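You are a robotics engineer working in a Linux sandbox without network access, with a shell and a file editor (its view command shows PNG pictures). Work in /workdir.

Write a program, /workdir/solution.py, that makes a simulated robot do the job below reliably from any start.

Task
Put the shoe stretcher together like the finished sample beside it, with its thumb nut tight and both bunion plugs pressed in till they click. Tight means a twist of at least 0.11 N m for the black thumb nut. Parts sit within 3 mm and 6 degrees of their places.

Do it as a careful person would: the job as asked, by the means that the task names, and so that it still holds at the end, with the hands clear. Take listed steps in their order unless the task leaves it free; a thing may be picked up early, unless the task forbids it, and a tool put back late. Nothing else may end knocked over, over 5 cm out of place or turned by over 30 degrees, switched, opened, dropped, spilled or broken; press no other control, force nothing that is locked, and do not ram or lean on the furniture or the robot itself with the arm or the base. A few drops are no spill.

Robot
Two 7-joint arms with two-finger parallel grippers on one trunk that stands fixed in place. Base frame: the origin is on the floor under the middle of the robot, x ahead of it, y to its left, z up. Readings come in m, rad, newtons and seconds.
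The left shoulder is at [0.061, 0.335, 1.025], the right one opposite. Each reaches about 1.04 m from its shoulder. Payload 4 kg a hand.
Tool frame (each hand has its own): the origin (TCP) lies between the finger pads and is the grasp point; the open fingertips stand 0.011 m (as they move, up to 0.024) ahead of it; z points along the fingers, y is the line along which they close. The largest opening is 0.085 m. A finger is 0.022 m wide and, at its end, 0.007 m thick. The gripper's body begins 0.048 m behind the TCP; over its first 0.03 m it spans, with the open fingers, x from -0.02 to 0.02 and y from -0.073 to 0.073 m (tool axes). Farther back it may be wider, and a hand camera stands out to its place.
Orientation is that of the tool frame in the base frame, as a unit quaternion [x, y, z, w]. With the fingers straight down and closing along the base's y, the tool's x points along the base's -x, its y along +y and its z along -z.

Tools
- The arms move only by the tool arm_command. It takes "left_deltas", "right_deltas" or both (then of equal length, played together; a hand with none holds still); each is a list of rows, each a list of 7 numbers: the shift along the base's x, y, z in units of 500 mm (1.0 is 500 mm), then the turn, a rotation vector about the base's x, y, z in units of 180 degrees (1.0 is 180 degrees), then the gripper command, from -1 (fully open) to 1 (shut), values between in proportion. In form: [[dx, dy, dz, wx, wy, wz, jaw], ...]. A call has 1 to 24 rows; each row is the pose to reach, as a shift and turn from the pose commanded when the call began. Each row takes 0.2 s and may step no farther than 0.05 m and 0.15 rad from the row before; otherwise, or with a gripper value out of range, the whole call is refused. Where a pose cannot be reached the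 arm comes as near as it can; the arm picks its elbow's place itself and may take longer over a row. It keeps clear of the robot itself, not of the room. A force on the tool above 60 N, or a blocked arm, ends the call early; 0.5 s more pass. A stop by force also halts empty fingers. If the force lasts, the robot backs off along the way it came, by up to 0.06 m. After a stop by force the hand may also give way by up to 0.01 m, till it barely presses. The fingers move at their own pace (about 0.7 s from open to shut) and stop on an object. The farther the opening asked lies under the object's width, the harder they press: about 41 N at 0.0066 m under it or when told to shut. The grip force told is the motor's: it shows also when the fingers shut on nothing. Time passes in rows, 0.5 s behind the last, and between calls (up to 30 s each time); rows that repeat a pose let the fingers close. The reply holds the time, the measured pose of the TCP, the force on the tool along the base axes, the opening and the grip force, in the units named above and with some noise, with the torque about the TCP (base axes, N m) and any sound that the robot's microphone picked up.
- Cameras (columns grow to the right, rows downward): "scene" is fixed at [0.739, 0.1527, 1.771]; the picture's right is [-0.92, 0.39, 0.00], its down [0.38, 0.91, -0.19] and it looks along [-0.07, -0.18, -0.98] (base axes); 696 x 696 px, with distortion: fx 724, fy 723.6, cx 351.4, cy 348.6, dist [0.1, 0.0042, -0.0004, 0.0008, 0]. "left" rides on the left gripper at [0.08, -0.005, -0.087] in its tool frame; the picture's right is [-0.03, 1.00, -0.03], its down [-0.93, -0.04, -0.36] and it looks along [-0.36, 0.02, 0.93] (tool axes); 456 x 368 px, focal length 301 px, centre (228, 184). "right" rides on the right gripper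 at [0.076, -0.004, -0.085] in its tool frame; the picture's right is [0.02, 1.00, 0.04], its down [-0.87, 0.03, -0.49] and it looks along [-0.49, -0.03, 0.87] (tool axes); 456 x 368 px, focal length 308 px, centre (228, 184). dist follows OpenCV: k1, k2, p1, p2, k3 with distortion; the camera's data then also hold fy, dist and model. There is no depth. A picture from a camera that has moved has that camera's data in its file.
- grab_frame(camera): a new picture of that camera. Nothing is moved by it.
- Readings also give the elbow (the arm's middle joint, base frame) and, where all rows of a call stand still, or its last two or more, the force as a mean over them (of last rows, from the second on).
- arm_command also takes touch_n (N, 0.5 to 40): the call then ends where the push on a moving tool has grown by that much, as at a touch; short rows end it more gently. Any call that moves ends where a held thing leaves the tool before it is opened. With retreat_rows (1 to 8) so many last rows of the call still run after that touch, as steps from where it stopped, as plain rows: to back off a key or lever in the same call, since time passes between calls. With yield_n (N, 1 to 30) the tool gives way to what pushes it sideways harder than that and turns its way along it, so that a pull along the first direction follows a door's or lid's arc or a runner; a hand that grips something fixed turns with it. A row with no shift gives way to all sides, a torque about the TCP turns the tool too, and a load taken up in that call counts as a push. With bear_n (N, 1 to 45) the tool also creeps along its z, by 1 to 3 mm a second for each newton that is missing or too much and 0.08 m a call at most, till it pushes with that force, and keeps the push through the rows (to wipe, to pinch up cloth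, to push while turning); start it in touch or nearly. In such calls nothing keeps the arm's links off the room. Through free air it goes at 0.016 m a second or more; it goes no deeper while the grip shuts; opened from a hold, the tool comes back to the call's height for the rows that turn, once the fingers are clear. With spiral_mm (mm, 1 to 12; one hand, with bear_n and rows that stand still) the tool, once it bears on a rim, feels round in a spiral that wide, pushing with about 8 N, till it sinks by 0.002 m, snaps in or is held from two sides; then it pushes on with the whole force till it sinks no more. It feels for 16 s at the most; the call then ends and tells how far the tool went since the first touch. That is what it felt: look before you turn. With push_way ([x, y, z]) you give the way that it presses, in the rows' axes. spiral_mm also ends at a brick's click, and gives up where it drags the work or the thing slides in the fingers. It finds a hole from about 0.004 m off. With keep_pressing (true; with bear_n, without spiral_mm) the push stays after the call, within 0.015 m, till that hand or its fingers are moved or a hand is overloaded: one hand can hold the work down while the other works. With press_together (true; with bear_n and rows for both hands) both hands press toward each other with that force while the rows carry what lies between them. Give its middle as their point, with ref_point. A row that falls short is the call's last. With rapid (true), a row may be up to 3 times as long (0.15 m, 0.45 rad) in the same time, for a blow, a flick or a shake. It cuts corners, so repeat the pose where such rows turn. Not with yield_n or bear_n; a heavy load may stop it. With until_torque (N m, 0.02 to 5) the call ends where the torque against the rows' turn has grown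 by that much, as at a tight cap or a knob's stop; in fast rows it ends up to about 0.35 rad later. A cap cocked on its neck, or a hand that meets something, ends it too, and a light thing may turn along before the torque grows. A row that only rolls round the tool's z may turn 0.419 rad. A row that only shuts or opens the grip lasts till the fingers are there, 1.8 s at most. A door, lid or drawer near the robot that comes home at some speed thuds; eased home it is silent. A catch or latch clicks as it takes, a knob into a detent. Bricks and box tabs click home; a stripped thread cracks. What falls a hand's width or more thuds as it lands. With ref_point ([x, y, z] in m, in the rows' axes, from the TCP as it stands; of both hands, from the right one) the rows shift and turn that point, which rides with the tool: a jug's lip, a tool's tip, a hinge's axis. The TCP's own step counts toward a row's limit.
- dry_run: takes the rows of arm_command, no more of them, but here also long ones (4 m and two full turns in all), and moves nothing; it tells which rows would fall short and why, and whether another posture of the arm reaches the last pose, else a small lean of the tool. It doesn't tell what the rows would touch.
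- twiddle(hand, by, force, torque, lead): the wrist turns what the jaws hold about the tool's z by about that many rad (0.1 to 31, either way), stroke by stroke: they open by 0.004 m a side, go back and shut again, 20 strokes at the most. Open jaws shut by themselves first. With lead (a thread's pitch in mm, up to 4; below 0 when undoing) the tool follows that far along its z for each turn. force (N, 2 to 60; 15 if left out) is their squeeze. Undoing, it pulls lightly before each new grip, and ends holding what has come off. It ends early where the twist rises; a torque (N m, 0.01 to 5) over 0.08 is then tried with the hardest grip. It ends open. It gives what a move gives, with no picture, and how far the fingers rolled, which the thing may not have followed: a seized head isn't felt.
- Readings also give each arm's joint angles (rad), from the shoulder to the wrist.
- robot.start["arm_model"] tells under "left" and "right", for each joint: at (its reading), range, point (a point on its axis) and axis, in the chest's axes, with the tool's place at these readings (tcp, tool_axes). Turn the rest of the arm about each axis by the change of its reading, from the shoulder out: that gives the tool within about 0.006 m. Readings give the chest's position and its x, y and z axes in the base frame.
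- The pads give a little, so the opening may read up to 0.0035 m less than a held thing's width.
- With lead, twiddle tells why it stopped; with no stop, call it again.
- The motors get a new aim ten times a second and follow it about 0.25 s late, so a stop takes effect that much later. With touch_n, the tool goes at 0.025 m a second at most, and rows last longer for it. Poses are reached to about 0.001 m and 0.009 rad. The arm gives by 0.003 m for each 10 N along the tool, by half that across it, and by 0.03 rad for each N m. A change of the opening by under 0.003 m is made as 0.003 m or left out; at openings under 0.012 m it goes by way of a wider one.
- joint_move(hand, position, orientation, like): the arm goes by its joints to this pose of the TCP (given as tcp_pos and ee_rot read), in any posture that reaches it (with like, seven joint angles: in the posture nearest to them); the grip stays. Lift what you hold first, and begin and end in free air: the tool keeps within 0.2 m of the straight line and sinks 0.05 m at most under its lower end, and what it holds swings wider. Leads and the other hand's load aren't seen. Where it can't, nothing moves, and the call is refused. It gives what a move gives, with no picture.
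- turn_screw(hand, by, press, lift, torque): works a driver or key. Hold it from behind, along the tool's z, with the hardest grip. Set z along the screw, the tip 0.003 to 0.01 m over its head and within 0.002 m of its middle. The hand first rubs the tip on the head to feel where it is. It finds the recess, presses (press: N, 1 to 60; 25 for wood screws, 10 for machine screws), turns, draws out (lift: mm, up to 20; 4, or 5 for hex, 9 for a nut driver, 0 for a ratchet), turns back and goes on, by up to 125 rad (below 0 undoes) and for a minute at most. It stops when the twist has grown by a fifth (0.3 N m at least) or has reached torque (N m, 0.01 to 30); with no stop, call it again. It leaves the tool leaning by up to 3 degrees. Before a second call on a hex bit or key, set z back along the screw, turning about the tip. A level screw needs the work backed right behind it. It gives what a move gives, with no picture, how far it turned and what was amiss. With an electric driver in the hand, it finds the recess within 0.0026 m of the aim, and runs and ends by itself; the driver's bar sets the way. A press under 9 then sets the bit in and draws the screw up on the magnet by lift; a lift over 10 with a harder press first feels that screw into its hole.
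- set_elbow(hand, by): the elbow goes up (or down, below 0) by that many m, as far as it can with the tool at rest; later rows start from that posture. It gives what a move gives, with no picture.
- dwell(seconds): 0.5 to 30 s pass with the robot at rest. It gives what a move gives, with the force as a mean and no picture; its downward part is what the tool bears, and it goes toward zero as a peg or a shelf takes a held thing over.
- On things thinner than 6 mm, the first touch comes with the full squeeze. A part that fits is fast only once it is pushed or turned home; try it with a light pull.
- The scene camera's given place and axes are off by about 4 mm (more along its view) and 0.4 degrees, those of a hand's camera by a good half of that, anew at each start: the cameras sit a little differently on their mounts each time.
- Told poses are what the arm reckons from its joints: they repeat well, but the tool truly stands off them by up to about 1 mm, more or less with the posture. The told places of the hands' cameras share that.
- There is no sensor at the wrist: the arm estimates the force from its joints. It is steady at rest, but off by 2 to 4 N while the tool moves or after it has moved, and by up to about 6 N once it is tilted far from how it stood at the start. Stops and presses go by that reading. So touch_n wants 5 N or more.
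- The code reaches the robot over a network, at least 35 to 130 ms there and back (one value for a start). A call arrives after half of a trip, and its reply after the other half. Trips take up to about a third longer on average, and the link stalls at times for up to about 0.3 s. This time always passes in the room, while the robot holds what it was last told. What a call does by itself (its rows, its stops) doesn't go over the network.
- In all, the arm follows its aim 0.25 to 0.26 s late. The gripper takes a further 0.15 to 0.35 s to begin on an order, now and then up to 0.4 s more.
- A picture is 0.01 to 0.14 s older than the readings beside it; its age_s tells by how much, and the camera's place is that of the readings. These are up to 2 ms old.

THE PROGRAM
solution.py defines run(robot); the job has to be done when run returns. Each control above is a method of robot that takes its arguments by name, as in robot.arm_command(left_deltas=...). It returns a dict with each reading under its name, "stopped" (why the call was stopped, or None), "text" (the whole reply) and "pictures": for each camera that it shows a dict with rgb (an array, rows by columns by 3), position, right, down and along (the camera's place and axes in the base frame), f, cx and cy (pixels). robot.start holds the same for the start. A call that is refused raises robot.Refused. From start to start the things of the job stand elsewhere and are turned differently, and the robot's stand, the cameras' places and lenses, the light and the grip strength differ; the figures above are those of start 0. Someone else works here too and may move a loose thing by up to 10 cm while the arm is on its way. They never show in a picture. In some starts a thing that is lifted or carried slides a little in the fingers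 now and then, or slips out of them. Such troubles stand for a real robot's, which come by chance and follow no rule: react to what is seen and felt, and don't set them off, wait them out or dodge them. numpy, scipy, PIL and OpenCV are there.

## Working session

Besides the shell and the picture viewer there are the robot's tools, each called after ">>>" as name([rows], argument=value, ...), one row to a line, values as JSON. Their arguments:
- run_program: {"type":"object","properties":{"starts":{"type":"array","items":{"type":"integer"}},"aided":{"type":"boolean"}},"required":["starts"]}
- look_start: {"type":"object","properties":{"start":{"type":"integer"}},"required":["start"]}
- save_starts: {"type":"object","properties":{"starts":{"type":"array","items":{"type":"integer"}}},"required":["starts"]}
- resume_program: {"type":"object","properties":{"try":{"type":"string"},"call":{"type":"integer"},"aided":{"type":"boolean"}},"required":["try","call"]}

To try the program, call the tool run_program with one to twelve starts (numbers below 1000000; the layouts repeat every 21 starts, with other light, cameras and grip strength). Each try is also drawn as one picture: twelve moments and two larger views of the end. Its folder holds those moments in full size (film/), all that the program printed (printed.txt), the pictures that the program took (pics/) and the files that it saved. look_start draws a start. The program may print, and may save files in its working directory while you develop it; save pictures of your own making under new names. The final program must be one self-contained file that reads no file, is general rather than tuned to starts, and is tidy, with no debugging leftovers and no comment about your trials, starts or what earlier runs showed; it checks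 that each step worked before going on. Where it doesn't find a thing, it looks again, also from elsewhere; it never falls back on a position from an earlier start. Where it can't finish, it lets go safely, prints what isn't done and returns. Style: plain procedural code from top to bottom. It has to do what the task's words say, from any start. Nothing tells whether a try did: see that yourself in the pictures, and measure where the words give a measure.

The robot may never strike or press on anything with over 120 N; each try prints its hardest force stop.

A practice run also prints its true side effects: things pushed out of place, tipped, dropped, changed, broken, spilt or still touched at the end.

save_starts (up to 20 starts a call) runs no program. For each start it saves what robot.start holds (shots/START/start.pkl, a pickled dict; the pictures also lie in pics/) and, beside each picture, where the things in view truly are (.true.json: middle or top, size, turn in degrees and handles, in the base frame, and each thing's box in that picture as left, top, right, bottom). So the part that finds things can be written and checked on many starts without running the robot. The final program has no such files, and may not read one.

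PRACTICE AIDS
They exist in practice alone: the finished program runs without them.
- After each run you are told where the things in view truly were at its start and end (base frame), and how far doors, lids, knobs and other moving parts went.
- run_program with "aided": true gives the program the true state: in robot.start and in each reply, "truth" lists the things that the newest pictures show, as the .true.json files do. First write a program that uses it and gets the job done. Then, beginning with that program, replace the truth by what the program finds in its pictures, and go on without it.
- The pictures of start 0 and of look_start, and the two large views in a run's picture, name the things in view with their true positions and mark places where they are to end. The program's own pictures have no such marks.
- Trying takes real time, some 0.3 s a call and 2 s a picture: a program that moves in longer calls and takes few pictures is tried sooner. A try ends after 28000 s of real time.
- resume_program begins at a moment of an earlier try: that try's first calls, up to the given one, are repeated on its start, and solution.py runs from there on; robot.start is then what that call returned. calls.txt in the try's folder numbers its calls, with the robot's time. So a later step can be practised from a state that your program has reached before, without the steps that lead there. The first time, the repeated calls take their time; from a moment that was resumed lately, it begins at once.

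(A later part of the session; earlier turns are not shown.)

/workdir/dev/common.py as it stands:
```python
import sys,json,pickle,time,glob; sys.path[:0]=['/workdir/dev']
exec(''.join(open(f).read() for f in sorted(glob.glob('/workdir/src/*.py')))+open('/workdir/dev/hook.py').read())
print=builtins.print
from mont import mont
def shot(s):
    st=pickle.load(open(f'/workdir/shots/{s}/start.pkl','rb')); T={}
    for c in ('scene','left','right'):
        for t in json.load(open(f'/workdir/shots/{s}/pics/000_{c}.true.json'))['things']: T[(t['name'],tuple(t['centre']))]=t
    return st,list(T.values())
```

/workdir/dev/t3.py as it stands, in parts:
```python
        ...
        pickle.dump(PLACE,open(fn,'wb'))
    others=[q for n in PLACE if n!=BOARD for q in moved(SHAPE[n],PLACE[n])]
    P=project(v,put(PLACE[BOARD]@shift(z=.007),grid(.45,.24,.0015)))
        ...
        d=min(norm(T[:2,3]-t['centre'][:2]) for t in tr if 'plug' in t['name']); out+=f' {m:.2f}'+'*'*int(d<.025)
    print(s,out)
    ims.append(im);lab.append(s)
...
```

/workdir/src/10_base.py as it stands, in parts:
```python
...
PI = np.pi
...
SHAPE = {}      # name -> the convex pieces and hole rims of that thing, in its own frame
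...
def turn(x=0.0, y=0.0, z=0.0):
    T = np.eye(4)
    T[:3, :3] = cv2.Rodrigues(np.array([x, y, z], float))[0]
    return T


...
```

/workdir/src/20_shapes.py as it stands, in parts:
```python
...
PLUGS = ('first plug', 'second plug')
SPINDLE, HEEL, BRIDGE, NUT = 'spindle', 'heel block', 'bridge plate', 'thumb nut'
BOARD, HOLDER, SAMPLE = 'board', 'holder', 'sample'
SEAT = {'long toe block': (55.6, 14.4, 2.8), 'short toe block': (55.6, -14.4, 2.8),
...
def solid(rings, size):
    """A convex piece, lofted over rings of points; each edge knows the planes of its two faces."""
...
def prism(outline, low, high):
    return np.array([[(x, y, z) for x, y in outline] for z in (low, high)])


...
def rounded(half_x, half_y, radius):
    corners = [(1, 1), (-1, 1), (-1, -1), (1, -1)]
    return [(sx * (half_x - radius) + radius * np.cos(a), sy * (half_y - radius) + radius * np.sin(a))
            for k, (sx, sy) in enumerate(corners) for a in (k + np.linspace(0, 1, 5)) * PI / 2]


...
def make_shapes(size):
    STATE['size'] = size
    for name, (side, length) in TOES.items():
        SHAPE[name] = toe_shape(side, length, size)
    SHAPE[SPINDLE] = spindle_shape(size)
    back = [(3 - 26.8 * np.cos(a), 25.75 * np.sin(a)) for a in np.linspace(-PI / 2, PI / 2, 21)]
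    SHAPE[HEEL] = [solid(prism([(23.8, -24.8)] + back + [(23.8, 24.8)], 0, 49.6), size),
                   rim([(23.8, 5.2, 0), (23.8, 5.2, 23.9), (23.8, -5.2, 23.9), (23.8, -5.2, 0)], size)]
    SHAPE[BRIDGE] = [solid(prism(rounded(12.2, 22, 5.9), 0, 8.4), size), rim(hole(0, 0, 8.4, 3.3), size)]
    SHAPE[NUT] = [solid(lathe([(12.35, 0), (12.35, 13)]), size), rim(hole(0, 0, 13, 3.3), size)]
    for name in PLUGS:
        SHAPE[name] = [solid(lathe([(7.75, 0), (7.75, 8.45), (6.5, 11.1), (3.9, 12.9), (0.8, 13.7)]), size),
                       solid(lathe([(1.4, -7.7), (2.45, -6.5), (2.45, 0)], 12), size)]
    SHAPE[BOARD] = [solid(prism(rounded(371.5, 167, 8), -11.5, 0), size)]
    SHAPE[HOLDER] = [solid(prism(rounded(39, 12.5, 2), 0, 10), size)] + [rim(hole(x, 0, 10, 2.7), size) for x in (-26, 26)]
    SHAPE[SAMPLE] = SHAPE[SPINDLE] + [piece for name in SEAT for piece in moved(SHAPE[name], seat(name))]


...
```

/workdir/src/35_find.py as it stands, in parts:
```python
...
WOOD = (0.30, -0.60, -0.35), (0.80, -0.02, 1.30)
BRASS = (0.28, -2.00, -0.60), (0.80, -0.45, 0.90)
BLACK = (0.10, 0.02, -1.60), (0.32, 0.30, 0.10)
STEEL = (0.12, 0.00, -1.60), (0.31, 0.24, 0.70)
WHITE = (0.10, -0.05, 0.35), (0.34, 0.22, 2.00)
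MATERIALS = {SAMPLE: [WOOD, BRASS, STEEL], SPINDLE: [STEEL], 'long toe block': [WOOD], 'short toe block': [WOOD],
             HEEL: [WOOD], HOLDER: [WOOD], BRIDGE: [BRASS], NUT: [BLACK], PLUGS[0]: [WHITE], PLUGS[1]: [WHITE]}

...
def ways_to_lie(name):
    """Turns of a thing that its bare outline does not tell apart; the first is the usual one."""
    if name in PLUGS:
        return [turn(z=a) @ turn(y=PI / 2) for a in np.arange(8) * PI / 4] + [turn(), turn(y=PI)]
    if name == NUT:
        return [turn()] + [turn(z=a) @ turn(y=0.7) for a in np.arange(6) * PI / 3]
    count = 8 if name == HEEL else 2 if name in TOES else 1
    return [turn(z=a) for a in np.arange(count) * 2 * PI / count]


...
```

View /workdir/v/a.png

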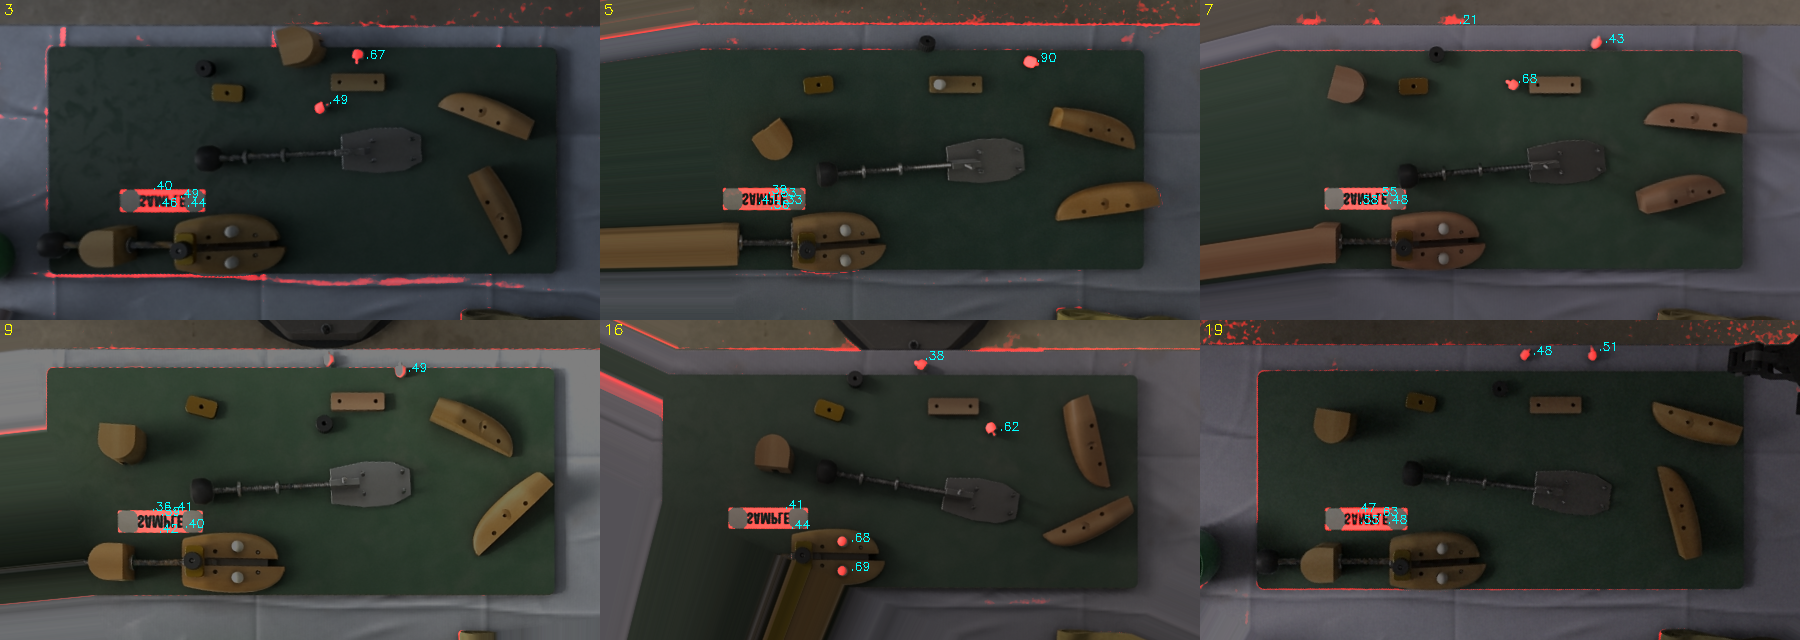

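```bash
cd /workdir && python3 - <<'E'
s=open('src/20_shapes.py').read()
s=s.replace("BOARD, HOLDER, SAMPLE = 'board', 'holder', 'sample'","BOARD, HOLDER, SAMPLE, LABEL = 'board', 'holder', 'sample', 'label'")
s=s.replace("    SHAPE[SAMPLE] =","    SHAPE[LABEL] = [solid(prism(rounded(62.5, 16.5, 0.5), 0, 0.6), size)]\n    SHAPE[SAMPLE] =")
open('src/20_shapes.py','w').write(s)
s=open('src/35_find.py').read()
s=s.replace("""MATERIALS = {SAMPLE: [WOOD, BRASS, STEEL], SPINDLE: [STEEL], 'long toe block': [WOOD], 'short toe block': [WOOD],
             HEEL: [WOOD], HOLDER: [WOOD], BRIDGE: [BRASS], NUT: [BLACK], PLUGS[0]: [WHITE], PLUGS[1]: [WHITE]}""",
"""MATERIALS = {SAMPLE: [WOOD, BRASS, STEEL], LABEL: [WHITE, STEEL], SPINDLE: [STEEL], 'long toe block': [WOOD],
             'short toe block': [WOOD], HEEL: [WOOD], HOLDER: [WOOD], BRIDGE: [BRASS], NUT: [BLACK],
             PLUGS[0]: [WHITE], PLUGS[1]: [WHITE]}""")
s=s.replace("return [turn(z=a) @ turn(y=PI / 2) for a in np.arange(8) * PI / 4] + [turn(), turn(y=PI)]","return [turn(), turn(y=PI)] + [turn(z=a) @ turn(y=PI / 2) for a in np.arange(8) * PI / 4]")
s=s.replace("; the first is the usual one.",".")
open('src/35_find.py','w').write(s)
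E
sed -i 's/if n!=BOARD for/if n not in (BOARD,HOLDER) for/' dev/t3.py; sed -i "s/    print(s,out)/    print(s,out,[round(float(c[0]),2) for c in candidates(v,PLUGS[0],others,6)],[n for n in list(MATERIALS)[:-2] if n not in PLACE])/" dev/t3.py; rm /tmp/pl*.pkl
export OMP_NUM_THREADS=1 OPENBLAS_NUM_THREADS=1; (python3 dev/t3.py 'range(0,20)' > /tmp/a.txt 2>&1 &) ; python3 dev/t3.py 'range(20,40)' > /tmp/b.txt 2>&1; sleep 8; cat /tmp/a.txt /tmp/b.txt | sed 's/0\././g'
```

```text
0  .89* .80* .23 .13 .08 .03 [.87, .86, .54, .52, .49, .46] []
1  .89* .85* .41 .19 .17 .16 [.85, .78, .6, .59, .57, .57] []
2  .85* .84* .21 .19 .17 .17 [.84, .82, .38, .35, .34, .33] []
3  .70* .59* .23 .23 .22 .21 [.7, .69, .5, .44, .43, .41] []
4  .85 .85* .83* .25 .05 .04 [.88, .79, .79, .62, .6, .57] ['sample']
5  .91* .82* .26 .24 .12 .04 [.86, .84, .42, .39, .39, .33] []
6  .69* .64* .38 .35 .32 .31 [.74, .72, .62, .58, .55, .5] []
7  .74* .56* .31 .26 .25 .24 [.78, .77, .66, .49, .46, .46] []
8  .84* .80* .42 .32 .26 .25 [.76, .75, .51, .44, .43, .4] []
9  .55* .40* [.48, .42] []
10  .64* .63* .56 .52 .49 .47 [.81, .76, .71, .71, .62, .61] []
11  .73* .62* .21 .20 .19 .17 [.75, .74, .49, .49, .45, .43] []
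12  .68* .66* .30 .30 .28 .19 [.83, .82, .63, .63, .6, .48] []
13  .85* .71* .35 .21 .15 .15 [.84, .74, .54, .53, .44, .44] []
14  .81* .77* .67 .39 .37 .28 [.82, .77, .77, .47, .46, .45] []
15  .72* .70* .33 .27 .25 .22 [.77, .72, .56, .54, .53, .53] []
16  .72 .71 .62* .41* .26 .11 [.73, .73, .62, .57, .46, .41] ['sample']
17  .74* .73* .43 .31 .29 .20 [.81, .77, .67, .65, .6, .56] []
18  .71* .48* .29 .28 .27 .26 [.68, .63, .53, .48, .46, .45] []
19  .57* .50* .27 .24 .24 .07 [.69, .67, .41, .36, .3, .29] []
20  .79* .73* .31 .27 .25 .24 [.85, .82, .64, .62, .62, .61] []
21  .85* .81* .40 .39 .39 .33 [.82, .81, .68, .67, .65, .64] []
22  .84* .68* .24 .24 .20 .19 [.83, .8, .53, .51, .5, .49] []
23  .75* .73* .30 .28 .28 .25 [.82, .81, .57, .56, .56, .54] []
24  .71* .56* .54 .47 .47 .38 [.82, .65, .64, .53, .53, .51] ['sample']
25  .81* .57* .30 [.76, .65, .35] []
26  .91* .81* .62 .32 .27 .09 [.9, .87, .76, .61, .55, .53] []
27  .67* .61* .17 .16 .15 .15 [.68, .61, .44, .44, .43, .41] []
28  .66* .48* .38 .28 .28 .25 [.79, .72, .59, .47, .44, .42] []
29  .83* .82* .18 .16 .13 .01 [.82, .81, .41, .39, .37, .37] []
30  .60* .53* .20 [.62, .57, .27] []
31  .87* .54* .32 .21 .16 .06 [.78, .77, .55, .41, .38, .34] []
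32  .70* .57* .31 .29 .28 .21 [.7, .59, .53, .48, .48, .47] []
33  .64* .64* .24 .21 .19 .18 [.83, .82, .58, .54, .53, .51] []
34  .73* .69* .30 .23 .22 .19 [.8, .74, .64, .57, .52, .52] []
35  .81* .70* .37 .36 .22 .02 [.78, .75, .66, .6, .59, .51] []
36  .79 .67* .62* .26 .22 .14 [.81, .74, .72, .51, .51, .47] ['sample', 'bridge plate']
37  .61* .51 .35 .34* .30 .04 [.8, .67, .66, .48, .47, .46] []
38  .87* .61* .37 .36 .31 .29 [.83, .75, .64, .53, .53, .51] []
39  .79* .63* .18 .17 .16 .14 [.82, .72, .65, .52, .52, .52] []
```

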